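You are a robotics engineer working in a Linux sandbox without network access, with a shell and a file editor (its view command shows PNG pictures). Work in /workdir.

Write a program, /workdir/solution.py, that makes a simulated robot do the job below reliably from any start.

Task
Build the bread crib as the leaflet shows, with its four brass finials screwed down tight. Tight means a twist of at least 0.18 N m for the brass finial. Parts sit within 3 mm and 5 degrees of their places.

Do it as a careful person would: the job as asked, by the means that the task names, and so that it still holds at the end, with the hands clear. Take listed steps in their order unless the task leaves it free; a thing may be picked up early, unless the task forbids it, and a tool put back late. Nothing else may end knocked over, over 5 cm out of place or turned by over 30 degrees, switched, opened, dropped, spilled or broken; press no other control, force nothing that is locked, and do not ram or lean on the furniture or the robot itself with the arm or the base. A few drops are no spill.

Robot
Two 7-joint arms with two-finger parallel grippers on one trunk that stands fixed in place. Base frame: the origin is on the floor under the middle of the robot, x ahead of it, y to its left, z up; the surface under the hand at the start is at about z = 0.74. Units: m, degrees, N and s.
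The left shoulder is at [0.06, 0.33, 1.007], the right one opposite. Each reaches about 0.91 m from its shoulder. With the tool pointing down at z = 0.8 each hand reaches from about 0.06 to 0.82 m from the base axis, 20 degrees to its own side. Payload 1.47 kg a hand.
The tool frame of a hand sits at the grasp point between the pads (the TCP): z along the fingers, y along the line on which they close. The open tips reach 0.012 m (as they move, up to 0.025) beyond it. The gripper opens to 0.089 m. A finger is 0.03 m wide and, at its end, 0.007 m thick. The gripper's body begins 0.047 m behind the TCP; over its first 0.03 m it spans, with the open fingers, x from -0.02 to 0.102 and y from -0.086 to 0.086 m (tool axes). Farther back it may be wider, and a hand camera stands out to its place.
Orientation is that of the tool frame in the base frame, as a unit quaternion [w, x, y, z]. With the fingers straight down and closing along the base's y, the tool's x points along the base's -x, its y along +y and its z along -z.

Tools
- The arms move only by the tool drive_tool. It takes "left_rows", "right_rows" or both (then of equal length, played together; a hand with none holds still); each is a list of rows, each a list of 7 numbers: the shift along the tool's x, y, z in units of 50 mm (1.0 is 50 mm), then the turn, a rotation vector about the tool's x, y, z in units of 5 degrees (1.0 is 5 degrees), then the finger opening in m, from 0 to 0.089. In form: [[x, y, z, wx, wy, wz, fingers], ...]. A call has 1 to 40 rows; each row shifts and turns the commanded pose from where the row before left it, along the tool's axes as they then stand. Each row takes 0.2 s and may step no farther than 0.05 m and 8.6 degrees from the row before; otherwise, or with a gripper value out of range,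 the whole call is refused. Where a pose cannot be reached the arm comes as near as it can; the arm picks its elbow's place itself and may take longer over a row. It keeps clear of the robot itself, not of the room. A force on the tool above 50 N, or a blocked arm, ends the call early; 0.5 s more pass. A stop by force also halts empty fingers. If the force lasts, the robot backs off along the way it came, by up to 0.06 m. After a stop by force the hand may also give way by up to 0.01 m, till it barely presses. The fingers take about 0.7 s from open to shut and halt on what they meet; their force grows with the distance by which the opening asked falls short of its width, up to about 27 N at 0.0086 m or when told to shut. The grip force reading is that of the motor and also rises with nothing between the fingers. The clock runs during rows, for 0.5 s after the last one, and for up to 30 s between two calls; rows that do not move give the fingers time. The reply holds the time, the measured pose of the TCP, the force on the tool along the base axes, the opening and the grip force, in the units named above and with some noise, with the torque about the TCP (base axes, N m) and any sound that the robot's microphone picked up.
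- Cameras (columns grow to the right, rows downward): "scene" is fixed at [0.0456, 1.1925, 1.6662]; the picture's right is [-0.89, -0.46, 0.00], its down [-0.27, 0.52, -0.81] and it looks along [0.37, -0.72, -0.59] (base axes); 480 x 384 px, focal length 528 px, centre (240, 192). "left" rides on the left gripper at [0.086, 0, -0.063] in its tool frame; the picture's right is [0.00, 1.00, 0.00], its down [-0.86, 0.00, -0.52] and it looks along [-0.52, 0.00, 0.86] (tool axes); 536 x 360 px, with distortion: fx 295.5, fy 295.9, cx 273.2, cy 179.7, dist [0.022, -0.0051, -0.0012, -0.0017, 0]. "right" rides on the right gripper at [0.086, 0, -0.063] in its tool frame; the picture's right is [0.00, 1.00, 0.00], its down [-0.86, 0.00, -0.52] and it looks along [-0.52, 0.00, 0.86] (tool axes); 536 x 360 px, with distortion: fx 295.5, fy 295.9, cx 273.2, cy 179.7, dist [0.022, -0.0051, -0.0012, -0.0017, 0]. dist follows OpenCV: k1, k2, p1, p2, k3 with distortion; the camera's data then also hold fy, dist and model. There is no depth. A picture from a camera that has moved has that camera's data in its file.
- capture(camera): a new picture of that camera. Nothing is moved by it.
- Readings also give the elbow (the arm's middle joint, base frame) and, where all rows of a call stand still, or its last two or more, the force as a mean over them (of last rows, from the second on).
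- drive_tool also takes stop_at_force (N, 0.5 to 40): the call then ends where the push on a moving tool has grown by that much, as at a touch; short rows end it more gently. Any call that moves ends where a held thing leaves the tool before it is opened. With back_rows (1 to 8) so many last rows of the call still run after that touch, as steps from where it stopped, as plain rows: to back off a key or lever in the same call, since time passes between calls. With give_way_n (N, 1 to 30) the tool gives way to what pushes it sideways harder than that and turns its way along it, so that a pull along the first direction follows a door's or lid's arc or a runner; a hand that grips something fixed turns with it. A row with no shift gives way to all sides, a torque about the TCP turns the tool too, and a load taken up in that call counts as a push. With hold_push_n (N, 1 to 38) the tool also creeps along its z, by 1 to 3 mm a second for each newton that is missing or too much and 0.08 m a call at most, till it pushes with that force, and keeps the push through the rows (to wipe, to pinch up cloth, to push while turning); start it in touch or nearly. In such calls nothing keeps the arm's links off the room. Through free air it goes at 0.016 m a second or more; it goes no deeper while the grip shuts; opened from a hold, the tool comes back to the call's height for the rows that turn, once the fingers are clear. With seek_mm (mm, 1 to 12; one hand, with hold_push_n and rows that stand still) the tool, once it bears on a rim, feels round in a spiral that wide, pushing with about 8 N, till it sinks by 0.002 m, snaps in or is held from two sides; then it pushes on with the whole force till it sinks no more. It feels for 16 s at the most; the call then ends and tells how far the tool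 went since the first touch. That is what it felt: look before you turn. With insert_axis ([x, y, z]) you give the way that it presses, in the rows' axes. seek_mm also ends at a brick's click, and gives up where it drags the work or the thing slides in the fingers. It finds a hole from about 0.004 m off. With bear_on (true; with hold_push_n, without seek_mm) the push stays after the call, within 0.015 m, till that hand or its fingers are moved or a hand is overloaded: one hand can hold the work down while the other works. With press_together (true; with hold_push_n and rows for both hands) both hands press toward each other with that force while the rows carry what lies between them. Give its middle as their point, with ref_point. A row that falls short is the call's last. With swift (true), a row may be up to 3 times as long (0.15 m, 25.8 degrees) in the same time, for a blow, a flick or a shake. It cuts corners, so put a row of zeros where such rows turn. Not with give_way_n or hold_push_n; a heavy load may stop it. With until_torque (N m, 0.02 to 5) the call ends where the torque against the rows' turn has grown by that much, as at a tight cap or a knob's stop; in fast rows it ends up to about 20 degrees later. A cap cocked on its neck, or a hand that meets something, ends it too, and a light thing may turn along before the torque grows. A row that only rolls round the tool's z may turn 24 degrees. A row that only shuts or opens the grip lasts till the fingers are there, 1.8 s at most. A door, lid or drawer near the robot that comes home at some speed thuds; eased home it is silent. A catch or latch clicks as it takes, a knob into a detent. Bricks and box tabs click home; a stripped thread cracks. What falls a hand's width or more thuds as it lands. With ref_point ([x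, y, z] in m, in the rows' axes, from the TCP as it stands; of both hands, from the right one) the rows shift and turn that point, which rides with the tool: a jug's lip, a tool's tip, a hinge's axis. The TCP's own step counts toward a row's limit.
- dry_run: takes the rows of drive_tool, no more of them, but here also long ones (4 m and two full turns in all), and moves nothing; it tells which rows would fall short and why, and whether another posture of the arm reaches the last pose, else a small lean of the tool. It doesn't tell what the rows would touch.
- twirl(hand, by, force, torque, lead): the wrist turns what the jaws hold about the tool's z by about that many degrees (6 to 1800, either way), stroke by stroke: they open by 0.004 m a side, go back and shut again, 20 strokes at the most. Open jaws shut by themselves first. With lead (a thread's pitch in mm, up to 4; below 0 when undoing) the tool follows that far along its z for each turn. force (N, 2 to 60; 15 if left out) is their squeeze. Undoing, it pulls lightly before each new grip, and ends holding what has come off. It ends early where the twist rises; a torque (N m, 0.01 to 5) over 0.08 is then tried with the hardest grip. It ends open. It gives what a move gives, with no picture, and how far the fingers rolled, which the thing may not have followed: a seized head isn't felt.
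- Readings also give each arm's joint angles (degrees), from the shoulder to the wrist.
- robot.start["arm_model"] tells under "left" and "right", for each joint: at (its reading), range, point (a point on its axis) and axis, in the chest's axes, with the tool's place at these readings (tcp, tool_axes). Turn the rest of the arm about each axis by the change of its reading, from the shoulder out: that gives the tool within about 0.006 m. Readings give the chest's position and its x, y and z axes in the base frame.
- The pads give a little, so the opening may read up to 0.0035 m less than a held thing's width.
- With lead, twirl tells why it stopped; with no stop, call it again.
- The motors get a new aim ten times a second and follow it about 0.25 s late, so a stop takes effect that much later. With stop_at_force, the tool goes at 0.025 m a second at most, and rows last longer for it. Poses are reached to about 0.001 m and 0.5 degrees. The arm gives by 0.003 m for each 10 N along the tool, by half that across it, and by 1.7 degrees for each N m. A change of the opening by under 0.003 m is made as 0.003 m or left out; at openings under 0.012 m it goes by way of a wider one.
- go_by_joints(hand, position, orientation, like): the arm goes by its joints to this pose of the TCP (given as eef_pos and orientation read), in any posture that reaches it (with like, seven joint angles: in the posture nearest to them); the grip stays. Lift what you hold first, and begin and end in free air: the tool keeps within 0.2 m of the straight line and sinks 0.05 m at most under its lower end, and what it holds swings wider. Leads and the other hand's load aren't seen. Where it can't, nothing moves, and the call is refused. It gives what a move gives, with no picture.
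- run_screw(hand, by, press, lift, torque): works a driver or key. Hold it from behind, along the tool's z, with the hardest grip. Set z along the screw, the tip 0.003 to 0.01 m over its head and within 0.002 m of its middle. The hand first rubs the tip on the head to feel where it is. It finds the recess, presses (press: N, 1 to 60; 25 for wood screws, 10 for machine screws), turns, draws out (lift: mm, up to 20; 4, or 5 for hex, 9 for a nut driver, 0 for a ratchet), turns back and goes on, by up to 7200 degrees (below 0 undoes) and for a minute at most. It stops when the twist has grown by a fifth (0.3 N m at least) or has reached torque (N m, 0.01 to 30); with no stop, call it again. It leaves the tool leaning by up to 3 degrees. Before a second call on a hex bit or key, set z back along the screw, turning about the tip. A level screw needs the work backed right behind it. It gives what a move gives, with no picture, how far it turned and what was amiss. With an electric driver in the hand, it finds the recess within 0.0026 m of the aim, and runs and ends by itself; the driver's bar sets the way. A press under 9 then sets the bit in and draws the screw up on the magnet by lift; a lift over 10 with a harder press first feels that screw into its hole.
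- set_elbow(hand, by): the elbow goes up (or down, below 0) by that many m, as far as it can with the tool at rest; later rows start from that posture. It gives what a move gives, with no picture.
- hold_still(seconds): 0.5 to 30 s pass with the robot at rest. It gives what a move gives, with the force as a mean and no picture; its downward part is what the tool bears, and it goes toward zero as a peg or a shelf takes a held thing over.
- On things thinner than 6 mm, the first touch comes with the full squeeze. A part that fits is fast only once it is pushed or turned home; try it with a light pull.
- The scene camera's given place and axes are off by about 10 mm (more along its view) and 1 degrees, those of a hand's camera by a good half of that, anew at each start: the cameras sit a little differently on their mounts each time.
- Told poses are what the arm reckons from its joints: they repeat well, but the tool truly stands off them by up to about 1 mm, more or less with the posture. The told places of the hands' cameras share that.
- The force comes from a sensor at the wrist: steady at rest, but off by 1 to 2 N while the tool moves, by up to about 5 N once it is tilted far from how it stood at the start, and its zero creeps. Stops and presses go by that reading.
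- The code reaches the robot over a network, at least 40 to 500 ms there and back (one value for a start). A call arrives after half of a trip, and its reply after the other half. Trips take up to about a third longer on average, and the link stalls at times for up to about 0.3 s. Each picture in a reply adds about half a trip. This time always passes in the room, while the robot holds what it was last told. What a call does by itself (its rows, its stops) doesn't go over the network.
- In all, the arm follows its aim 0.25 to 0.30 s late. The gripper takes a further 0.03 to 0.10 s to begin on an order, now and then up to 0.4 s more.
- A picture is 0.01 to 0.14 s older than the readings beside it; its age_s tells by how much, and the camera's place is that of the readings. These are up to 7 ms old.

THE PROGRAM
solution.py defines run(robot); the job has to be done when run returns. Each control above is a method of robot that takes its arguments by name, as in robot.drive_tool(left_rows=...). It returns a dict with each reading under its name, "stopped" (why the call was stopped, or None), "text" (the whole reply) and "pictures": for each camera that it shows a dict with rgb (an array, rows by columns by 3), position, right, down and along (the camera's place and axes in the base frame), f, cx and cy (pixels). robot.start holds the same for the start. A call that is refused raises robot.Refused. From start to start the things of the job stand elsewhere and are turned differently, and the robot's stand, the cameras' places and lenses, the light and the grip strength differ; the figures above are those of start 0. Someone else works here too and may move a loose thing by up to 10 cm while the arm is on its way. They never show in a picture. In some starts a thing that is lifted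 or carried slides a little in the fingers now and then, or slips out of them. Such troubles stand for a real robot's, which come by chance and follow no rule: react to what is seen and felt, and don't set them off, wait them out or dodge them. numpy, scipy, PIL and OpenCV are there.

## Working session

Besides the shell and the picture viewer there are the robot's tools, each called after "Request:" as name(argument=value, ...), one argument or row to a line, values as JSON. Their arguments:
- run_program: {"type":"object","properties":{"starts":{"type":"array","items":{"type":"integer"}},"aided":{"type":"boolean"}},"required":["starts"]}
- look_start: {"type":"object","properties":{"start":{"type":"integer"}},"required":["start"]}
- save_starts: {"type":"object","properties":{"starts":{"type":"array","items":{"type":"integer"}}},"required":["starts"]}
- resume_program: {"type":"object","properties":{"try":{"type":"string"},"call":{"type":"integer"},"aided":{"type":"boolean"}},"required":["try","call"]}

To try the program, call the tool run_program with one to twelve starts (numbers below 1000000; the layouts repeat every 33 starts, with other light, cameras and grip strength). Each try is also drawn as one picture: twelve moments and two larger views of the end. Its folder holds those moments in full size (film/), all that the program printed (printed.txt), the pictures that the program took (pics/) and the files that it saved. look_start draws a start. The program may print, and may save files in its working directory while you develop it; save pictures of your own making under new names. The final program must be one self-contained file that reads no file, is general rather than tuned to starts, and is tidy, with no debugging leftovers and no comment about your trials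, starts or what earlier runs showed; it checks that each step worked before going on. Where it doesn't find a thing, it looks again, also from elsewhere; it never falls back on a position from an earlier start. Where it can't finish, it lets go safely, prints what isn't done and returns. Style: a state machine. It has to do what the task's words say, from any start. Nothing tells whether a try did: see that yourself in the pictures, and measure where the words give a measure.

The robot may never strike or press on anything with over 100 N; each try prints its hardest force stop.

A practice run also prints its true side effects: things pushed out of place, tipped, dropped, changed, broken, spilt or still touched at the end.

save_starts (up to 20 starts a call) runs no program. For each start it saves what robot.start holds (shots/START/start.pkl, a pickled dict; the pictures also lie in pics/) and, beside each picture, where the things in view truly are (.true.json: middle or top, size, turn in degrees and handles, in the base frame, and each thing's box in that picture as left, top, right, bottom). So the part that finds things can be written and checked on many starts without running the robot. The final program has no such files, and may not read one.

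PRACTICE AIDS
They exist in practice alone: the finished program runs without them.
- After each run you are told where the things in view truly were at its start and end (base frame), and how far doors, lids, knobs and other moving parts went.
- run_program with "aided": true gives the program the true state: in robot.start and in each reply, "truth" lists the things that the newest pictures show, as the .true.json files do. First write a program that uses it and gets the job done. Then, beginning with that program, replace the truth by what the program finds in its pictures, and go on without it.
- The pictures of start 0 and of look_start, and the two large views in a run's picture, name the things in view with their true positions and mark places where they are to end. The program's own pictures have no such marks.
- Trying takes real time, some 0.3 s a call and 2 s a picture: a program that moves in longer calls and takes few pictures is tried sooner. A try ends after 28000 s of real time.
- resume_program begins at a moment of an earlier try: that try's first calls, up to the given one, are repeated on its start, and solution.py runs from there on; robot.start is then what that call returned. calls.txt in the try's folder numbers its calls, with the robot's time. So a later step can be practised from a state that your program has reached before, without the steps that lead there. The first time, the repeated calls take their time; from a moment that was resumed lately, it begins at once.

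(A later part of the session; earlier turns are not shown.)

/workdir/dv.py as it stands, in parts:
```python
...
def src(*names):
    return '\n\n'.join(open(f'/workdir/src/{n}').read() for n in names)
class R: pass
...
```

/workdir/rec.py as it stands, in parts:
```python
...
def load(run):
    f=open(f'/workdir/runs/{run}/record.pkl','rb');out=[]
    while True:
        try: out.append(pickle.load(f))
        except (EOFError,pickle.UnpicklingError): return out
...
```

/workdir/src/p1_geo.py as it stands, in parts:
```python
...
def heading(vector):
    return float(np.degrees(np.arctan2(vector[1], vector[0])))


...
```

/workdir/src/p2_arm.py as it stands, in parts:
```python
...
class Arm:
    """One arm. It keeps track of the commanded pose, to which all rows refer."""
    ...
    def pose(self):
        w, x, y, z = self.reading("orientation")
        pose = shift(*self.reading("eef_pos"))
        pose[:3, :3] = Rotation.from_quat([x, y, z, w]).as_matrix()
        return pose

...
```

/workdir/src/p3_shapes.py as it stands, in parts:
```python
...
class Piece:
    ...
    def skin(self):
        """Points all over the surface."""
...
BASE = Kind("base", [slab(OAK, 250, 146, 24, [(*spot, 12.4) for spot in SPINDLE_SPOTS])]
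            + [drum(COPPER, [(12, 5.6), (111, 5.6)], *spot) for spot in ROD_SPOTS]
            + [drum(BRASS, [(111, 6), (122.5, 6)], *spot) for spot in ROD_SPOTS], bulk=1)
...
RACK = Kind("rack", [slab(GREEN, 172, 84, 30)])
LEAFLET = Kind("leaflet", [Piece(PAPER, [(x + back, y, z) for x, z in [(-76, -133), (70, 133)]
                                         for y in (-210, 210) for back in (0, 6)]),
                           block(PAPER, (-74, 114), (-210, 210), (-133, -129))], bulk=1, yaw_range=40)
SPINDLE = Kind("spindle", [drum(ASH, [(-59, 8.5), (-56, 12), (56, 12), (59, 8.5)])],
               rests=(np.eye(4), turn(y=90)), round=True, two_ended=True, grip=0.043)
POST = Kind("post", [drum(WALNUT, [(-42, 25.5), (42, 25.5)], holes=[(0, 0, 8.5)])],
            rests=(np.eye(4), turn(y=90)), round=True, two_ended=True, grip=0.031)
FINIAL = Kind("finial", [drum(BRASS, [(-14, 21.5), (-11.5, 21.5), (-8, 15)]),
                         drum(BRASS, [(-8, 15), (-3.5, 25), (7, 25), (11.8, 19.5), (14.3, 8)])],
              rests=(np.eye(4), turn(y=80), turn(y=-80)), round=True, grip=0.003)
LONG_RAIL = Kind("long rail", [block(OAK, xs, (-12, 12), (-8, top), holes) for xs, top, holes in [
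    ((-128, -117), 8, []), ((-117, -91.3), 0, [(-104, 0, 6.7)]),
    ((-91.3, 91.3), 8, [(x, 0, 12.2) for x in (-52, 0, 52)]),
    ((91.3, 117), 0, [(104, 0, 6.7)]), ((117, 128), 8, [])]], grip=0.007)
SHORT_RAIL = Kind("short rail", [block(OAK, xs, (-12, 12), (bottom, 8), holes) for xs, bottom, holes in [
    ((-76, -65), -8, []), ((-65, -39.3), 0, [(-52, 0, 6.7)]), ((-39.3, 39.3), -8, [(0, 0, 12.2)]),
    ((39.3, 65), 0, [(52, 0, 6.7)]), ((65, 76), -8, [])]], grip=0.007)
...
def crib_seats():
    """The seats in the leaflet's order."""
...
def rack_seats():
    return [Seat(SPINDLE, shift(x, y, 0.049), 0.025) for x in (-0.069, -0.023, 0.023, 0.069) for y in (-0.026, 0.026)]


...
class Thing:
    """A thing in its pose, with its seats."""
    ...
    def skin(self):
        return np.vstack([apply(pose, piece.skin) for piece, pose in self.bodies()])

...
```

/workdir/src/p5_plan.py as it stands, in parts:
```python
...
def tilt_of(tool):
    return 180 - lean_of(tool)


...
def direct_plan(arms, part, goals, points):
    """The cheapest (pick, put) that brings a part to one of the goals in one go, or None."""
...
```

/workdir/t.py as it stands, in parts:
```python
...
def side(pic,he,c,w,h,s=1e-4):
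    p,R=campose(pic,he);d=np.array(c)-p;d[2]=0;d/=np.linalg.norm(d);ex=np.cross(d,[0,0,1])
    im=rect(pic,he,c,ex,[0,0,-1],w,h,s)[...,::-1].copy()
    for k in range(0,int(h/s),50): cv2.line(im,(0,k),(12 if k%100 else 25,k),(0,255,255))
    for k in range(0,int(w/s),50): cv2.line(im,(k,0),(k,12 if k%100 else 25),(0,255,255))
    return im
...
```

```bash
cd /workdir && cat src/p4_view.py
```

```text
# ---------------------------------------------------------------- pictures

# For each material, in units of the table's colour: its usual colour, and its ranges of warmth, greenness and light.
COLOURS = np.array([(1, 1, 1), (0.35, 0.35, 0.35), (1.9, 1.45, 0.9), (0.95, 0.7, 0.45), (1.7, 1.5, 1.1),
                    (1.3, 1.05, 0.45), (1.35, 0.85, 0.25), (1.1, 1.2, 0.87), (1.8, 1.7, 1.5)])
RANGES = {BLACK: [(-0.4, 0.3), (-0.2, 0.2), (-9.0, -0.85)],
          OAK: [(0.58, 1.10), (-0.005, 0.06), (-0.5, 2.0)],
          WALNUT: [(0.40, 0.95), (-0.10, -0.022), (-1.2, 0.3)],
          ASH: [(0.28, 0.52), (0.0, 0.065), (-0.1, 2.0)],
          BRASS: [(0.40, 3.00), (0.075, 0.70), (-1.6, 2.0)],
          COPPER: [(1.00, 2.50), (0.02, 0.35), (-1.0, 0.4)],
          GREEN: [(0.08, 0.40), (0.10, 0.25), (-0.8, 1.0)],
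          PAPER: [(0.08, 0.50), (-0.03, 0.04), (0.2, 2.0)]}
FRINGES = np.array([0.12, 0.025, 0.25])
CONTRAST = np.eye(3) - 0.8 / 3
BORDER = 7


def nudge(change):
    """The pose of six small changes: three shifts and three turns."""
    return shift(*change[:3]) @ turn(*change[3:])


def leverage(frame, points, pulls):
    """How six small changes of a frame move its points along the pulls."""
    points, pulls = apply(invert(frame), points), pulls @ frame[:3, :3]
    return np.hstack([pulls, np.radians(np.cross(points, pulls))])


class View:
    """A picture of a hand camera, freed of distortion."""

    def __init__(self, arm, picture):
        self.arm, self.tool = arm, arm.pose
        self.fingers = fingers(self.tool, arm.width)
        self.lens = np.array([[picture["f"], 0, picture["cx"] - 0.5], [0, picture["fy"], picture["cy"] - 0.5], [0, 0, 1]])
        self.told = shift(*picture["position"])
        self.told[:3, :3] = Rotation.from_matrix(np.transpose([picture[axis] for axis in (
            "right", "down", "along")])).as_matrix()
        self.rgb = cv2.undistort(cv2.GaussianBlur(picture["rgb"].astype(np.float32), (0, 0), 0.6),
                                 self.lens, np.asarray(picture["dist"]))

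    @property
    def camera(self):
        return self.told @ nudge(self.arm.camera_error)

    @cached_property
    def likeness(self):
        """For each material a picture of how well the pixels fit it, from 0 to 1."""
        red, green, blue = cv2.split(np.log(cv2.GaussianBlur(self.rgb, (0, 0), 0.7) / self.arm.table_colour + 0.03))
        features = [red - blue, green - red + 0.38 * (red - blue), green]
        maps = np.zeros((len(COLOURS), *red.shape), np.float16)
        for material, ranges in RANGES.items():
            misfit = [np.maximum(low - value, value - high) / fringe
                      for value, (low, high), fringe in zip(features, ranges, FRINGES)]
            maps[material] = np.clip(1 - np.max(misfit, axis=0), 0, 1)
        return maps

    def uncovered(self, things):
        """A picture that is 1 where neither these things nor the fingers are in the way."""
        mask = np.zeros(self.rgb.shape[:2], np.uint8)
        for thing in things:
            for piece, pose in thing.bodies():
                corners = self.project(apply(pose, piece.corners))
                if corners.min() > -1e4:
                    cv2.fillConvexPoly(mask, cv2.convexHull(np.round(corners).astype(np.int32)), 1)
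        free = (1 - cv2.dilate(mask, np.ones((3, 3)))) * (1 - self.likeness[BLACK])
        return np.pad(free[BORDER:-BORDER, BORDER:-BORDER].astype(np.float32), BORDER)

    def project(self, points):
        """The pixels of these points; those behind the camera land far outside."""
        seen = apply(invert(self.camera), points) @ self.lens.T
        return np.where(seen[..., 2:] > 0.01, seen[..., :2] / np.maximum(seen[..., 2:], 0.01), -1e4)

    def shows(self, pixels):
        return np.all((pixels > BORDER) & (pixels < np.array(self.rgb.shape[1::-1]) - BORDER), axis=-1)

    def cast(self, pixels, things):
        """For each pixel the depth and the number of the first body there, and the materials by these numbers."""
        camera = self.camera
        rays = np.c_[pixels, np.ones(len(pixels))] @ np.linalg.inv(self.lens).T @ camera[:3, :3].T
        bodies = [body for thing in [*things, *self.fingers] for body in thing.bodies()]
        depth, hit = np.full(len(pixels), np.inf), np.full(len(pixels), -1)
        for number, (piece, pose) in enumerate(bodies):
            corners = self.project(apply(pose, piece.box))
            near = np.flatnonzero(np.all((pixels >= corners.min(axis=0)) & (pixels <= corners.max(axis=0)), axis=1)
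                                  | (corners.min() <= -1e4))
            if len(near):
                entry = piece.entry(apply(invert(pose), camera[:3, 3]), rays[near] @ pose[:3, :3])
                first = entry < depth[near]
                depth[near[first]], hit[near[first]] = entry[first], number
        return depth, hit, np.array([piece.material for piece, _ in bodies] + [TABLE])

    def outline(self, thing, others):
        """The visible outline of a thing: points, pulls in pixels a metre, pixels, outward ways, both materials."""
        camera = self.camera
        points, normals, owners = [], [], []
        for number, (piece, pose) in enumerate(thing.bodies()):
            on, out, rim = piece.contour(apply(invert(pose), camera[:3, 3]))
            points.append(apply(pose, on))
            normals.append(out @ pose[:3, :3].T)
            owners.append(np.c_[np.full(len(on), number), rim])
        points, normals, (owners, rims) = np.vstack(points), np.vstack(normals), np.vstack(owners).T
        pixels = self.project(points)
        points, normals, owners, rims, pixels = (
            values[self.shows(pixels)] for values in (points, normals, owners, rims, pixels))
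        depths = apply(invert(camera), points)[:, 2]
        normals /= norm(normals @ camera[:3, :2])[:, None]
        across = normals @ camera[:3, :2]
        behind, hits, materials = self.cast(np.vstack([pixels - 0.7 * across, pixels + 2.5 * across]), [thing, *others])
        inside, outside = hits.reshape(2, -1)
        beyond = np.where(rims, BLACK, materials[outside])
        good = (inside == owners) & (beyond != materials[owners]) & np.where(
            rims, outside == owners, behind[len(points):] > depths - 0.002)
        return (points[good], (normals * self.lens[0, 0] / depths[:, None])[good], pixels[good], across[good],
                materials[owners][good], beyond[good])

    def edges(self, thing, others, reach):
        """The outline's points and pulls, and how many pixels farther out the picture has each edge (or NaN)."""
        points, pulls, pixels, across, inner, outer = self.outline(thing, others)
        if not len(points):
            return points, pulls, np.zeros(0)
        offsets = np.arange(-reach - 4, reach + 5)
        grid = (pixels[:, None] + offsets[:, None] * across[:, None]).astype(np.float32)
        colours = cv2.remap(self.rgb, grid[..., 0], grid[..., 1], cv2.INTER_LINEAR) / self.arm.table_colour
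        steps = COLOURS[inner] - COLOURS[outer]
        probes = steps @ CONTRAST
        level = np.einsum("nkc,nc->nk", colours, probes / np.sum(probes * steps, axis=1, keepdims=True))
        fall = np.where(self.shows(grid[:, 3:-3]), level[:, 2:-4] - level[:, 4:-2], 0)
        before, peak, after = fall[:, :-2], fall[:, 1:-1], fall[:, 2:]
        merit = np.sqrt(np.clip(peak, 0, 0.5)) * np.exp(-0.5 * (offsets[4:-4] / reach) ** 2)
        columns, lines = np.clip(np.round(grid).astype(int), 0, np.array(self.rgb.shape[1::-1]) - 1).transpose(2, 0, 1)
        like = self.likeness[inner[:, None], lines, columns]
        within = np.max([like[:, k:k + 2 * reach + 1] for k in range(3)], axis=0)
        merit *= (peak >= before) & (peak > after) & (peak > 0.1) & (within > 0.1)
        merit *= 0.5 + within - 0.7 * like[:, 8:]
        best = np.arange(len(points)), merit.argmax(axis=1)
        fine = (after - before)[best] / np.maximum(2 * (2 * peak - before - after)[best], 1e-6)
        return points, pulls, np.where(merit[best] > 0, offsets[4:-4][best[1]] + fine, np.nan)


def fit(thing, views, others, play, frame=None, reaches=(10, 5, 3, 3), camera_play=None):
    """Moves a thing so that its outline lies on the edges in the views. Returns the share of it that does,
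    in the direction in which the least of it does.

    The play says how far the thing may be off, as six small changes of the frame. With a camera play, the
    cameras' places on the hands are corrected too.
    """
    frame = shift(*thing.pose[:3, 3]) if frame is None else frame
    start = invert(frame) @ thing.pose
    arms = list(dict.fromkeys(view.arm for view in views)) if camera_play else []
    stiffness = np.diag(np.concatenate([play, *len(arms) * [camera_play]]) ** -2.0)
    change = np.concatenate([np.zeros(6), *(arm.camera_error for arm in arms)])
    for reach in reaches:
        rows, gaps = [], []
        for view in views:
            points, pulls, gap = view.edges(thing, others, reach)
            rows.append(np.hstack([leverage(frame @ nudge(change[:6]), points, pulls)]
                                  + [leverage(view.camera, points, -pulls) * (arm is view.arm) for arm in arms]))
            gaps.append(gap)
        rows, gaps, step = np.vstack(rows), np.nan_to_num(np.concatenate(gaps), nan=1e3), np.zeros_like(change)
        for scale in np.geomspace(reach / 2, reach / 5, 6):
            weighted = rows.T / (1 + ((gaps - rows @ step) / scale) ** 2) ** 2 / (2 * scale) ** 2
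            step = np.linalg.solve(weighted @ rows + stiffness, weighted @ gaps - stiffness @ change)
        change = change + step
        thing.pose = frame @ nudge(change[:6]) @ start
        for arm, error in zip(arms, change[6:].reshape(-1, 6)):
            arm.camera_error = error
    ways = rows[:, :2] / norm(rows[:, :3])[:, None]
    met = ways[np.abs(gaps - rows @ step) < 1.3]
    return float(np.linalg.eigvals(np.linalg.solve(ways.T @ ways + 0.3 * np.eye(2), met.T @ met)).real.min())


# ---------------------------------------------------------------- searching the table

CELL = 0.003
CELLS = np.dstack(np.meshgrid(np.arange(0.2, 1.04, CELL), np.arange(-0.76, 0.78, CELL), indexing="ij"))
ON_TABLE = (0.006, 0.006, 0.0002, 0.2, 0.2, 6.0)


def table_colour(views):
    """The table's colour to this camera: that of the bluer half of what lies before the robot."""
    spots = [(x, y, TABLE_Z) for x in np.arange(0.35, 0.8, 0.01) for y in np.arange(-0.42, 0.42, 0.01)]
    colours = []
    for view in views:
        pixels = view.project(spots)
        pixels = pixels[view.shows(pixels) & (pixels[:, 1] < 0.6 * len(view.rgb))].astype(int)
        colours.append(view.rgb[pixels[:, 1], pixels[:, 0]])
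    colours = np.vstack(colours) + 1
    warmth = colours[:, 0] / colours[:, 2]
    return np.median(colours[warmth < np.percentile(warmth, 65)], axis=0)


def plan_view(views, masks, material, height):
    """A map of how much the views show this material at this height."""
    total, weight = 0, 0.2
    for view, mask in zip(views, masks):
        pixels = view.project(np.dstack([CELLS, np.full(CELLS.shape[:2], height)])).astype(np.float32)
        total += cv2.remap(view.likeness[material] * mask, pixels, None, cv2.INTER_LINEAR)
        weight += cv2.remap(mask, pixels, None, cv2.INTER_LINEAR)
    return total / weight


def stamp(corners):
    """A filter that answers to this footprint with nothing of its kind around it."""
    half = int(np.abs(corners[:, :2]).max() / CELL) + 6
    inside = np.zeros((2 * half + 1, 2 * half + 1), np.uint8)
    cv2.fillConvexPoly(inside, cv2.convexHull(np.int32(16 * (corners[:, 1::-1] / CELL + half))), 1, shift=4)
    around = cv2.dilate(inside, np.ones((9, 9))) - cv2.dilate(inside, np.ones((3, 3)))
    return np.float32(inside / inside.sum() - around / around.sum())


def guesses(kind, rest, count, views, masks):
    """The likeliest poses of things that rest in this way, by colour and footprint."""
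    corners = apply(kind.resting(0, 0, rest), kind.corners)
    corners = corners[corners[:, 2] < TABLE_Z + 0.13]
    heights = np.arange(TABLE_Z + 0.001 + 0.7 * np.ptp(corners[:, 2]), TABLE_Z, -0.03)
    evidence = np.mean([plan_view(views, masks, kind.material, height) for height in heights], axis=0)
    steps = 1 if kind.round and lean_of(rest) < 1 else int(np.clip(200 * kind.size.max(), 6, 45))
    yaws = np.linspace(-kind.yaw_range, kind.yaw_range, steps, endpoint=False)
    scores = np.array([cv2.filter2D(evidence, -1, stamp(apply(turn(z=yaw), corners)), borderType=cv2.BORDER_REPLICATE)
                       for yaw in yaws])
    best = scores.max(axis=0)
    peaks = np.argwhere((best == cv2.dilate(best, np.ones((15, 15)))) & (best > 0.2))
    peaks = sorted(map(tuple, peaks), key=lambda peak: -best[peak])[:count]
    return [kind.resting(*CELLS[peak], turn(z=yaws[scores[:, peak[0], peak[1]].argmax()]) @ rest) for peak in peaks]


def find(kind, count, views, known, least=0.45):
    """Up to so many things of a kind on the table, apart from the known things."""
    masks = [view.uncovered(known) for view in views]
    rated = []
    for rest in kind.rests:
        for pose in guesses(kind, rest, count + 2, views, masks):
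            thing = Thing(kind, pose)
            rated.append((fit(thing, views, known, ON_TABLE, reaches=(6, 4, 3)), thing))
    found = []
    for share, thing in sorted(rated, key=lambda pair: -pair[0]):
        if share > least and not any(thing.overlaps(other) for other in found + known):
            found.append(thing)
    return found[:count]
```

```bash
cd /workdir && cat src/p5_plan.py src/dev.py e.py dv.py rec.py t9.py
```

```text
# ---------------------------------------------------------------- planning

PAD = 0.013                 # the point between the pads that is put on a part, beyond the TCP
TRAVEL_Z = 0.905            # on the way, nothing that the arm carries hangs lower
STROKE_START = 145.0        # the twist at which a screwing stroke begins
PITCHES = (0, 10, -10, 20, -20, 30, -30, 38, 45, -45)
YAWS = [turn(z=yaw) for yaw in range(0, 360, 10)]


def hand_boxes(opening):
    """Boxes round one half of the hand, as (from x, to x, from y, to y, to z). They run on backward without end."""
    gap, tip = opening / 2, tip_reach(opening)
    return np.array([(-0.013, 0.013, gap, gap + 0.007, tip), (-0.016, 0.016, gap, gap + 0.012, tip - 0.011),
                     (-0.018, 0.018, gap, gap + 0.030, -0.020), (-0.020, 0.020, gap, max(0.064, gap + 0.042), -0.035),
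                     (-0.035, 0.035, 0, 0.056, -0.047), (0.0, 0.118, 0, 0.024, -0.050),
                     (-0.060, 0.0, 0, 0.040, -0.078), (-0.065, 0.065, 0, 0.065, -0.135)])


def heights_over_table(tool, opening):
    """How high the lowest corner of each of the hand's boxes is."""
    boxes, (across, along, ahead) = hand_boxes(opening), tool[2, :3]
    return tool[2, 3] - TABLE_Z + (across * boxes[:, :2]).min(axis=1) - abs(along) * boxes[:, 3] + ahead * boxes[:, 4]


def clearance(tool, opening, points):
    """The gap between the hand and the nearest of these points, up to 0.02."""
    x, y, z = apply(invert(tool), points).T
    near = (x > -0.085) & (x < 0.14) & (np.abs(y) < 0.11) & (z < 0.045)
    x, y, z = x[near, None], np.abs(y[near, None]), z[near, None]
    x0, x1, y0, y1, z1 = hand_boxes(opening).T
    gaps = np.maximum.reduce([x0 - x, x - x1, y0 - y, y - y1, z - z1])
    return min(gaps.min(initial=0.02), heights_over_table(tool, opening)[4:].min() - 0.006)


def tilt_of(tool):
    return 180 - lean_of(tool)


@dataclass(eq=False)
class Move:
    """A pose of the hand at a part, with the opening that has room there, and how awkward it is."""
    cost: float
    arm: Arm
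    tool: np.ndarray
    opening: float
    hold: np.ndarray                # the part's pose in the tool's frame
    goal: tuple = None              # the host and the seat that the part is put in


def rate(arm, tool, width, points):
    """The cost of a pose and the best opening for it, or None if it is out of reach or has no room."""
    if tilt_of(tool) > 50 or not arm.reaches(tool) or not arm.reaches(shift(z=0.03) @ tool):
        return None
    options = []
    for spare in (0.020, 0.009):
        room = clearance(tool, width + spare, points)
        if room > 0.0015 and heights_over_table(tool, width + spare).min() > -0.0001:
            options.append((3 * max(0, 1 - room / 0.009) ** 2 + max(0, 1 - room / 0.02), width + spare))
            if room > 0.006:
                break
    if not options:
        return None
    cost, opening = min(options)
    return cost + tilt_of(tool) / 15 + max(0, 1 - arm.slack(tool) / 0.01) / 2, opening


def width_of(kind):
    return kind.size[1]


def grasps(part):
    """The ways to take a part, in groups that leave it held alike: (cost, hold, [(cost, tool pose), ...])."""
    kind, middle = part.kind, part.pose[:3, 3]
    upright = kind.round and abs(part.pose[2, 2]) > 0.8
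    if upright:
        frames = [(0, [shift(*middle + kind.grip * UP) @ yaw for yaw in YAWS])]
    else:
        frame = shift(*middle + min(kind.grip, 0.007) * UP) @ turn(z=heading(part.pose[:3, 2 if kind.round else 0]))
        length = kind.size[2 if kind.round else 0]
        frames = [(abs(offset) * (0 if kind.round else 50), [frame @ shift(offset) @ turn(z=yaw)])
                  for offset in (0, 0.026, -0.026, 0.052, -0.052, 0.078, -0.078) if abs(offset) < 0.36 * length
                  for yaw in (0, 180)]
    for (cost, group), pitch in itertools.product(frames, PITCHES):
        rolls = (0,) if kind.round or abs(pitch) > 20 else (0, 6, -6, 12, -12, 17, -17, 22, -22)
        tools = [(abs(roll) / 8, on_part(frame @ turn(x=roll) @ turn(y=pitch), width_of(kind), roll))
                 for frame in group for roll in rolls]
        yield cost + abs(pitch) / 30, invert(tools[0][1]) @ part.pose, tools


def on_part(frame, width, roll):
    """The tool pose with the pads at this frame, drawn back where the fingertips would meet the table."""
    tool = frame @ FINGERS_DOWN @ shift(z=-PAD)
    lack = 0.0025 - heights_over_table(tool, width + 0.009)[:2].min()
    return tool @ shift(z=min(0, lack / tool[2, 2])) if not roll else tool @ shift(z=(lack - 0.002) / tool[2, 2])


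def picks(arms, part, points):
    """The best pose of each arm for each way to hold this part, cheapest first."""
    moves = []
    for (cost, hold, tools), arm in itertools.product(grasps(part), arms):
        options = []
        for extra, tool in tools:
            if rated := rate(arm, tool, width_of(part.kind), points):
                twist = arm.polar(tool)[3]
                options.append(Move(cost + extra + rated[0] + (twist / 250) ** 2, arm, tool, rated[1], hold))
        moves += sorted(options, key=lambda move: move.cost)[:1]
    return sorted(moves, key=lambda move: move.cost)


def alike(kind, pose):
    """The poses in which a part sits as well as in this one."""
    turns = YAWS if kind.round else [np.eye(4), turn(z=180)]
    return [pose @ yaw @ flip for yaw in turns for flip in [np.eye(4), turn(x=180)][:1 + kind.two_ended]]


def put(arm, hold, goals, points):
    """The best pose of this arm to put what it holds in one of these (host, seat), or None."""
    options = []
    for host, seat in goals:
        place, in_crib = host.pose @ seat.pose, host.kind is BASE
        for pose in alike(seat.kind, place):
            tool = pose @ invert(hold)
            if tool[2, 2] > 0 or not arm.reaches(shift(z=seat.entry + 0.012) @ tool):
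                continue
            if in_crib and seat.kind is FINIAL and (tilt_of(tool) > 3 or arm.polar(tool)[3] < STROKE_START - 12):
                continue
            if rated := rate(arm, tool, width_of(seat.kind), points):
                outward = (place - host.pose)[:3, 3]
                blindness = 0.3 * (1 - tool[:2, 0] @ outward[:2] / max(norm(outward[:2]), 1e-9)) * in_crib
                options.append(Move(rated[0] + blindness + (arm.polar(tool)[3] / 250) ** 2 - 0.3 * place[0, 3],
                                    arm, tool, rated[1], hold, (host, seat)))
    return min(options, key=lambda move: move.cost, default=None)


def direct_plan(arms, part, goals, points):
    """The cheapest (pick, put) that brings a part to one of the goals in one go, or None."""
    best, lowest = None, np.inf
    for pick in picks(arms, part, np.vstack([points, part.skin()])):
        if pick.cost > lowest - 0.3:
            break
        if (move := put(pick.arm, pick.hold, goals, points)) and pick.cost + move.cost < lowest:
            best, lowest = (pick, move), pick.cost + move.cost
    return best


# ---- development only: records every call
import pickle as _pickle, time as _time
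np.set_printoptions(precision=4, suppress=True, linewidth=200)
def _pack(r):
    r = dict(r)
    if r.get("pictures"):
        r["pictures"] = {k: {**p, "rgb": cv2.imencode(".png", p["rgb"])[1]} for k, p in r["pictures"].items()}
    return r
class _Recorder:
    def __init__(self, robot):
        self.robot, self.start, self.Refused, self.n = robot, robot.start, robot.Refused, 0
        self.file = open("record.pkl", "wb"); self.put("start", {}, robot.start)
    def put(self, name, args, reply):
        _pickle.dump((name, args, _pack(reply)), self.file); self.file.flush()
    def __getattr__(self, name):
        def call(**args):
            self.n += 1
            try: reply = getattr(self.robot, name)(**args)
            except self.Refused as e:
                self.put(name, args, {"refused": str(e)}); raise
            self.put(name, args, reply); return reply
        return call
_run = run
def run(robot):
    t = _time.time(); _run(_Recorder(robot)); print("real", round(_time.time() - t), "cpu", round(_time.process_time()))

class View:
    def __init__(s,arm,pic): pass
def run(robot):
    arms=[Arm(robot,s) for s in ('left','right')]
    tr=robot.start['truth'];tr=tr['things'] if isinstance(tr,dict) else tr
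    b=np.array([t for t in tr if t['name']=='crib base'][0]['centre'])
    def park(a): a.swing(a.at(0.36,50*a.outward,1.08))
    for a in arms:
        a.slide([0,0,max(0.001,1.08-a.aim[2,3])]);park(a)
    for a in arms:
        for r,az,z in [(0.5,25,1.12),(0.72,22,1.08),(0.74,-3,1.08),(0.74,-28,1.08),(0.52,-35,1.12),(0.5,-5,1.12)]:
            s=a.swing(a.at(r,az*a.outward,z,outward=31));a.look()
            if s: print(s)
        r,az=a.polar(shift(*b))[:2]
        for tw,out in [(0,35),(70,12),(140,0),(-70,12),(-140,0)]:
            T=a.at(r,az,0.98,tw,0,out)
            cam=T@shift(0.086,0,-0.063);d=T[:3,:3]@[-0.40,0,0.916]
            hit=cam[:3,3]+d*(0.79-cam[2,3])/d[2]
            T=shift(*(b-hit)[:2],0)@T
            s=a.swing(a.drawn_in(a.polar(T)));a.look()
            print(a.side,tw,(a.pose-a.aim)[:3,3]*1000,a.reading('joint angles'),s)
        park(a)
# development helpers: views from records
import sys,os
sys.path.insert(0,'/workdir')
from rec import load,unpack,things as truth_of,shots
from mont import mont
def src(*names):
    return '\n\n'.join(open(f'/workdir/src/{n}').read() for n in names)
class R: pass
def setup(G,run):
    "arms, views, truth things of a recorded run"
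    np=G['np'];rec=load(run);r=R();r.start=rec[0][2]
    arms={s:G['Arm'](r,s) for s in('left','right')};views=[];T={}
    for n,a,rep in rec:
        for t in truth_of(rep): T.setdefault((t['name'],tuple(round(c,2) for c in t['centre'])),t)
        if n=='capture': views.append(G['View'](arms[a['camera']],unpack(rep['pictures'][a['camera']])))
        elif 'refused' not in rep:
            for arm in arms.values(): arm.reply=rep
    return arms,views,list(T.values())
def truth_things(G,T):
    K={'crib base':'BASE','ash spindle':'SPINDLE','turned post':'POST','long rail':'LONG_RAIL','short rail':'SHORT_RAIL','brass finial':'FINIAL'}
    out=[]
    for t in T:
        if t['name'] not in K: continue
        c=list(t['centre'])
        if t['name']=='crib base': c[2]=0.752
        th=G['Thing'](G[K[t['name']]],G['shift'](*c)@G['turn'](z=t['yaw']))
        if not any(G['norm'](o.pose[:3,3]-th.pose[:3,3])<0.005 for o in out): out.append(th)
    return out
def draw(G,view,things,others=None,s=1.5,reach=3):
    import cv2,numpy as np
    im=cv2.resize(np.clip(view.rgb[:,:,::-1],0,255).astype(np.uint8),None,fx=s,fy=s,interpolation=cv2.INTER_CUBIC)
    for t in things:
        oth=[o for o in (others or things) if o is not t]
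        px=view.outline(t,oth)[2];g=view.edges(t,oth,reach)[2]
        for p,x in zip(px,g):
            cv2.circle(im,tuple(int(v*16) for v in (p+0.5)*s-0.5),16,(0,255,0) if abs(x)<1.3 else (0,0,255),-1,cv2.LINE_AA,4)
    return im
import pickle,cv2,numpy as np
def load(run):
    f=open(f'/workdir/runs/{run}/record.pkl','rb');out=[]
    while True:
        try: out.append(pickle.load(f))
        except (EOFError,pickle.UnpicklingError): return out
def unpack(p): return {**p,'rgb':cv2.imdecode(p['rgb'],cv2.IMREAD_COLOR)}
def things(r):
    t=r.get('truth') or []
    return t['things'] if isinstance(t,dict) else t
def shots(run):
    "list of (call index, side, picture, last motion reply, capture reply)"
    out=[];last=None
    for i,(n,a,r) in enumerate(load(run)):
        if n=='capture': out.append((i,a['camera'],unpack(r['pictures'][a['camera']]),last,r))
        elif 'refused' not in r: last=r
    return out
from t4 import *
import pickle
ims=[];cal={};LOG=[];_fit=fit;W={}
def logged(t,*a,**k):
    s=_fit(t,*a,**k);LOG.append((round(lean_of(t.pose)/10),round(s,2)));return s
G['fit']=logged
for k in range(12):
    arms,views,T=setup(G,f'017_start{k}');truth=truth_things(G,T)
    sv=[v for v in views if v.tool[2,3]>1.05]
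    for a in arms.values(): a.table_colour=table_colour([v for v in sv if v.arm is a])
    masks=[v.uncovered([]) for v in sv]
    base=Thing(BASE,guesses(BASE,np.eye(4),1,sv,masks)[0]);tb=[t for t in truth if t.kind is BASE][0]
    sh=fit(base,views,[],[.01,.01,.0002,.5,.5,3],reaches=(24,24,16,16,10,10,6,6,3,3,3),camera_play=[.005,.005,.01,.7,.7,.7])
    cal[k]={s:(a.camera_error,a.table_colour) for s,a in arms.items()}
    print(k,'base',round(sh,2),end=' ')
    known=[base]
    for kind,n in[(LEAFLET,1),(RACK,1),(LONG_RAIL,2),(SHORT_RAIL,2),(POST,4),(FINIAL,4)]:
        f=find(kind,n,sv,known,.2 if n==1 else .45);known+=f;LOG.sort(key=lambda l:-l[1])
        if kind is RACK:
            f[0].seats=rack_seats()
            for s in f[0].seats: s.filled=True
        print(kind.name[:4],len(f),LOG[n-1],LOG[n:n+1],end=' ');LOG.clear()
    print();W[k]=[(t.kind.name,t.pose) for t in known]
pickle.dump(cal,open('cal.pkl','wb'));pickle.dump(W,open('worlds.pkl','wb'))
```

View /workdir/start0/pics/000_scene.png

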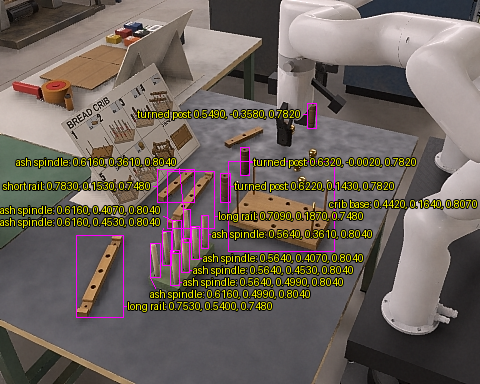

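```bash
cd /workdir && cat t4.py mont.py; ls; ls runs | tail -30; ls shots | head -40; cat shots/0/pics/*scene*.true.json 2>/dev/null | head -c 1500
```

```text
from dv import *
import time
from scipy.optimize import least_squares
exec(src('p1_geo.py','p2_arm.py','p3_shapes.py','p4_view.py'))
np.set_printoptions(precision=2,suppress=True,linewidth=200)
G=globals()
def table(arms,views):
    P=np.array([(x,y,TABLE_Z) for x in np.arange(.35,.8,.02) for y in np.arange(-.5,.5,.02)])
    for a in arms.values():
        c=[]
        for v in views:
            if v.arm is a and v.tool[2,3]>1.05:
                px=v.project(P);px=px[v.shows(px)&(px[:,1]<220)].astype(int);c.append(v.rgb[px[:,1],px[:,0]])
        a.table_colour=np.median(np.vstack(c),axis=0)
if __name__=='__main__':
  for k in range(12):
    arms,views,T=setup(G,f'017_start{k}');things=truth_things(G,T);table(arms,views)
    base=[t for t in things if t.kind is BASE][0]
    fit(base,[v for v in views if v.tool[2,3]<1.05],[],[.01,.01,.0005,.3,.3,3],reaches=(24,16,10,6,3,3),camera_play=[.005,.005,.005,.7,.7,.7])
    for a in arms.values():
        vs=[v for v in views if v.arm is a];K0=vs[0].lens.copy();use=[t for t in things if t.kind is not FINIAL]
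        x=np.r_[a.camera_error,np.zeros(4)]
        for reach in (8,6,4,3,3,3):
            rows=[];gaps=[]
            for v in vs:
                for j,t in enumerate(use):
                    oth=[o for o in things if o is not t]
                    pts,pulls,g=v.edges(t,oth,reach);_,_,px,ac,_,_=v.outline(t,oth)
                    J=np.zeros((len(g),10+6*len(use)))
                    J[:,:6]=leverage(v.camera,pts,-pulls);d=px-K0[:2,2]
                    J[:,6]=np.sum(d*ac,1)/100;J[:,7:9]=ac;J[:,9]=1
                    J[:,10+6*j:16+6*j]=leverage(shift(*t.pose[:3,3]),pts,pulls)
                    rows.append(J);gaps.append(g)
            J=np.vstack(rows);g=np.concatenate(gaps);ok=np.isfinite(g);J=J[ok];g=g[ok];st=np.zeros(J.shape[1])
            S=np.r_[[.02]*3,[3]*3,10,10,10,1,np.tile([.003,.003,.00001,.001,.001,1],len(use))]**-2.
            for sc in np.geomspace(reach/2,reach/5,6):
                w=1/(1+((g-J@st)/sc)**2)**2
                H=(J.T*w)@J+np.diag(S);st=np.linalg.solve(H,J.T@(w*g))
            x[:9]+=st[:9];a.camera_error=x[:6].copy()
            for v in vs:
                v.lens=K0.copy();v.lens[[0,1],[0,1]]*=1+x[6]/100;v.lens[:2,2]+=x[7:9]
            for j,t in enumerate(use):
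                F=shift(*t.pose[:3,3]);t.pose=F@nudge(st[10+6*j:16+6*j])@invert(F)@t.pose
        print(k,a.side,x[:3]*1000,x[3:6],'f% cx cy',x[6:9],'swell',st[9].round(2),'med',np.median(abs(g-J@st)).round(2))
import cv2,sys,numpy as np
def mont(files,out,cols=2,s=1.5,rot=False):
    ims=[]
    for f in files:
        im=cv2.imread(f) if isinstance(f,str) else f
        if rot: im=im[::-1,::-1]
        im=cv2.resize(im,None,fx=s,fy=s,interpolation=cv2.INTER_CUBIC)
        if isinstance(f,str): cv2.putText(im,f.split('/')[-1],(4,14),0,0.5,(0,255,255),1)
        ims.append(im)
    h=max(i.shape[0] for i in ims);w=max(i.shape[1] for i in ims)
    ims=[cv2.copyMakeBorder(i,0,h-i.shape[0],0,w-i.shape[1],cv2.BORDER_CONSTANT) for i in ims]
    while len(ims)%cols: ims.append(np.zeros_like(ims[0]))
    cv2.imwrite(out,np.vstack([np.hstack(ims[i:i+cols]) for i in range(0,len(ims),cols)]))
if __name__=='__main__':
    mont(sys.argv[5:],'view/'+sys.argv[1]+'.png',int(sys.argv[2]),float(sys.argv[3]),sys.argv[4]=='1')
ba.py
cal.pkl
dv.py
e.py
he_left.npy
lay.py
mont.py
pics
rec.py
runs
sh.py
shots
solution.py
src
start0
t.py
t1.py
t10.py
t2.py
t3.py
t4.py
t5.py
t6.py
t7.py
t8.py
t9.py
view
vis0.py
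worlds.pkl
xlib.py
003_start0
004_start0
005_start0
006_start0
007_start0
008_start0
009_start0
010_start0
011_start0
012_start0
013_start0
014_start0
015_start0
016_start0
017_start0
017_start1
017_start10
017_start11
017_start2
017_start3
017_start4
017_start5
017_start6
017_start7
017_start8
017_start9
0
1
10
11
12
13
14
15
16
17
18
19
2
20
21
22
23
24
25
26
27
28
29
3
30
31
32
4
5
6
7
8
9
{"time_s": 0.0, "things": [{"name": "crib base", "centre": [0.442, 0.164, 0.807], "size": [0.25, 0.146, 0.135], "yaw": -179.0, "tilt": 0, "foot_top_z": [0.74, 0.875], "box": [228, 161, 334, 251]}, {"name": "ash spindle", "centre": [0.564, 0.499, 0.804], "size": [0.012, 0.012, 0.118], "yaw": -90.0, "tilt": 0, "foot_top_z": [0.745, 0.863], "box": [170, 250, 179, 285]}, {"name": "ash spindle", "centre": [0.564, 0.453, 0.804], "size": [0.012, 0.012, 0.118], "yaw": -90.0, "tilt": 0, "foot_top_z": [0.745, 0.863], "box": [181, 238, 189, 272]}, {"name": "ash spindle", "centre": [0.564, 0.407, 0.804], "size": [0.012, 0.012, 0.118], "yaw": -90.0, "tilt": 0, "foot_top_z": [0.745, 0.863], "box": [191, 226, 199, 259]}, {"name": "ash spindle", "centre": [0.564, 0.361, 0.804], "size": [0.012, 0.012, 0.118], "yaw": -90.0, "tilt": 0, "foot_top_z": [0.745, 0.863], "box": [201, 215, 208, 248]}, {"name": "ash spindle", "centre": [0.616, 0.499, 0.804], "size": [0.012, 0.012, 0.118], "yaw": -90.0, "tilt": 0, "foot_top_z": [0.745, 0.863], "box": [150, 243, 160, 277]}, {"name": "ash spindle", "centre": [0.616, 0.453, 0.804], "size": [0.012, 0.012, 0.118], "yaw": -90.0, "tilt": 0, "foot_top_z": [0.745, 0.863], "box": [162, 231, 171, 265]}, {"name": "ash spindle", "centre": [0.616, 0.407, 0.804], "size": [0.012, 0.012, 0.118], "yaw": -90.0, "tilt": 0, "foot_top_z": [0.745, 0.863], "box": [172, 220, 181, 253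]}, {"name": "ash spindle", "centre": [0.616, 0.361, 0.804], "size": [0.012, 0.012, 0.118], "yaw
```

```bash
cd /workdir && cat t10.py; cat lay.py | head -40; cat > t11.py <<'E'
from dv import *
import pickle,time
exec(src('p1_geo.py','p2_arm.py','p3_shapes.py','p4_view.py','p5_plan.py'))
np.set_printoptions(precision=3,suppress=True,linewidth=200)
W=pickle.load(open('worlds.pkl','rb'))
K={k.name:k for k in (BASE,RACK,LEAFLET,POST,FINIAL,LONG_RAIL,SHORT_RAIL,SPINDLE)}
for k in map(int,sys.argv[1:]):
    r=R();r.start=pickle.load(open(f'shots/{k}/start.pkl','rb'))
    arms=[Arm(r,s) for s in('left','right')]
    T=[Thing(K[n],p) for n,p in W[k]];crib=T[0];crib.seats=crib_seats();rack=T[2]
    T+=[Thing(SPINDLE,rack.pose@s.pose) for s in rack_seats()]
    print(k,'base',crib.pose[:2,3],round(heading(crib.pose[:3,0])));t0=time.process_time()
    for kind in (SPINDLE,POST,LONG_RAIL,SHORT_RAIL,FINIAL):
        out=[]
        while True:
            goals=[(crib,s) for s in crib.seats if s.kind is kind and not s.filled]
            if not goals: break
            plans=[]
            for p in [t for t in T if t.kind is kind]:
                pts=np.vstack([t.skin() for t in T if t is not p])
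                pl=direct_plan(arms,p,goals,pts)
                if pl: plans.append((pl[0].cost+pl[1].cost,p,*pl))
            if not plans: out.append(f'STUCK {len(goals)} '+str([t.pose[:2,3] for t in T if t.kind is kind]));break
            c,p,a,b=min(plans,key=lambda x:x[0]);T.remove(p);b.goal[1].filled=True
            out.append(f'{a.arm.side[0]}{c:.1f}/{tilt_of(a.tool):.0f}/{tilt_of(b.tool):.0f}')
        print('  ',kind.name,*out,f'[{time.process_time()-t0:.0f}s]')
E
python t11.py 0 1 2
```

```text
from t4 import *
import pickle,collections
DEBUG=G["DEBUG"]=[];ims=[];cal=pickle.load(open('cal.pkl','rb'));D=collections.defaultdict(list)
for k in range(12):
    arms,views,T=setup(G,f'017_start{k}');known=[t for t in truth_things(G,T) if t.kind is not FINIAL]
    sv=[v for v in views if v.tool[2,3]>1.05]
    for s,a in arms.items(): a.camera_error,a.table_colour=cal[k][s]
    f=find(LEAFLET,1,sv,known[:1]);print(k,[(d[2],d[3]) for d in DEBUG],end=' ');DEBUG.clear()
    if f:
        s=fit(f[0],sv,known,[.01,.01,.005,.2,5,3],frame=f[0].pose@shift(-.06,0,-.133),reaches=(10,8,5,3));print(round(s,2),apply(f[0].pose,[-.063,0,-.133]),rotation_of(f[0].pose));known+=f
    F=find(FINIAL,4,sv,known);print('   ',[(d[1],d[3]) for d in DEBUG if d[3]>.45]);DEBUG.clear()
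    for t in F:
        oth=known+[o for o in F if o is not t];fit(t,views,oth,ON_TABLE,reaches=(3,3))
        for v in views:
            if v.tool[2,3]>1.05: continue
            pts,pulls,g=v.edges(t,oth,3);L=apply(invert(t.pose),pts)*1000
            for p,pl,x in zip(L,pulls,g): D[round(p[2]*2)/2].append(x/norm(pl)*1000)
    if k in(0,3,6,10):
        ims.append(draw(G,views[3],known+F+views[3].fingers)[:,:])
for k,a in sorted(D.items()):
    if len(a)>50: a=np.array(a);print(k,len(a),np.isnan(a).mean().round(2),np.nanpercentile(a,[25,50,75]))
mont(ims,'view/a.png',2,1)
import json,pickle,glob
for i in range(33):
    try: s=pickle.load(open(f'shots/{i}/start.pkl','rb'))
    except: continue
    seen={}
    for c in ['scene','left','right']:
        for t in json.load(open(f'shots/{i}/pics/000_{c}.true.json'))['things']:
            seen[(t['name'],tuple(t['centre']))]=t
    out={}
    for (n,c),t in seen.items(): out.setdefault(n,[]).append(t)
    b=out['crib base'][0]
    sp=out.get('ash spindle',[])
    print(i,'base',b['centre'],b['yaw'],b['size'],'sh',s['arm_model']['left']['point'][0],s['chest position'],'L',s['left_eef_pos'],'R',s['right_eef_pos'])
    print('    sp',len(sp),sp[0]['centre'],sp[-1]['centre'],sp[0]['yaw'],{n:[(t['centre'][0],t['centre'][1],t['yaw']) if 'rail' in n else tuple(t['centre'][:2]) for t in v] for n,v in out.items() if n not in('crib base','ash spindle')})
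0 base [0.443 0.164] 1
   spindle l0.3/0/0 l0.4/0/0 l0.5/0/0 l0.5/0/0 l0.5/0/0 l0.6/0/0 l0.7/0/0 l0.8/0/0 [16s]
   post l0.9/0/0 l0.9/0/0 r1.0/0/0 r1.2/0/0 [20s]
   long rail l1.0/0/0 l2.2/6/0 [22s]
   short rail r0.9/0/0 l3.5/12/0 [23s]
   finial r1.6/0/0 l1.7/0/0 l1.8/0/0 r2.1/0/0 [27s]
1 base [0.487 0.008] -80
   spindle l0.3/0/0 l0.4/0/0 l0.5/0/0 l0.5/0/0 l0.5/0/0 l0.6/0/0 l0.6/0/0 l0.8/0/0 [16s]
   post l0.8/0/0 r0.8/0/0 r1.0/0/0 r2.8/10/10 [19s]
   long rail l1.0/0/0 l10.1/24/10 [20s]
   short rail r0.9/0/0 r2.1/6/0 [21s]
   finial l1.6/0/0 r1.8/0/0 STUCK 2 [array([0.838, 0.091]), array([ 0.622, -0.119])] [24s]
2 base [0.511 0.149] 86
   spindle l0.3/0/0 l0.4/0/0 l0.4/0/0 l0.5/0/0 l0.5/0/0 l0.5/0/0 l0.6/0/0 l0.7/0/0 [17s]
   post l0.8/0/0 l0.9/0/0 r1.2/0/0 l2.7/10/10 [22s]
   long rail l1.0/0/0 l1.4/0/0 [23s]
   short rail l0.9/0/0 r3.4/12/0 [25s]
   finial l1.6/0/0 r1.7/0/0 r2.0/0/0 STUCK 1 [array([ 0.671, -0.217])] [28s]
```

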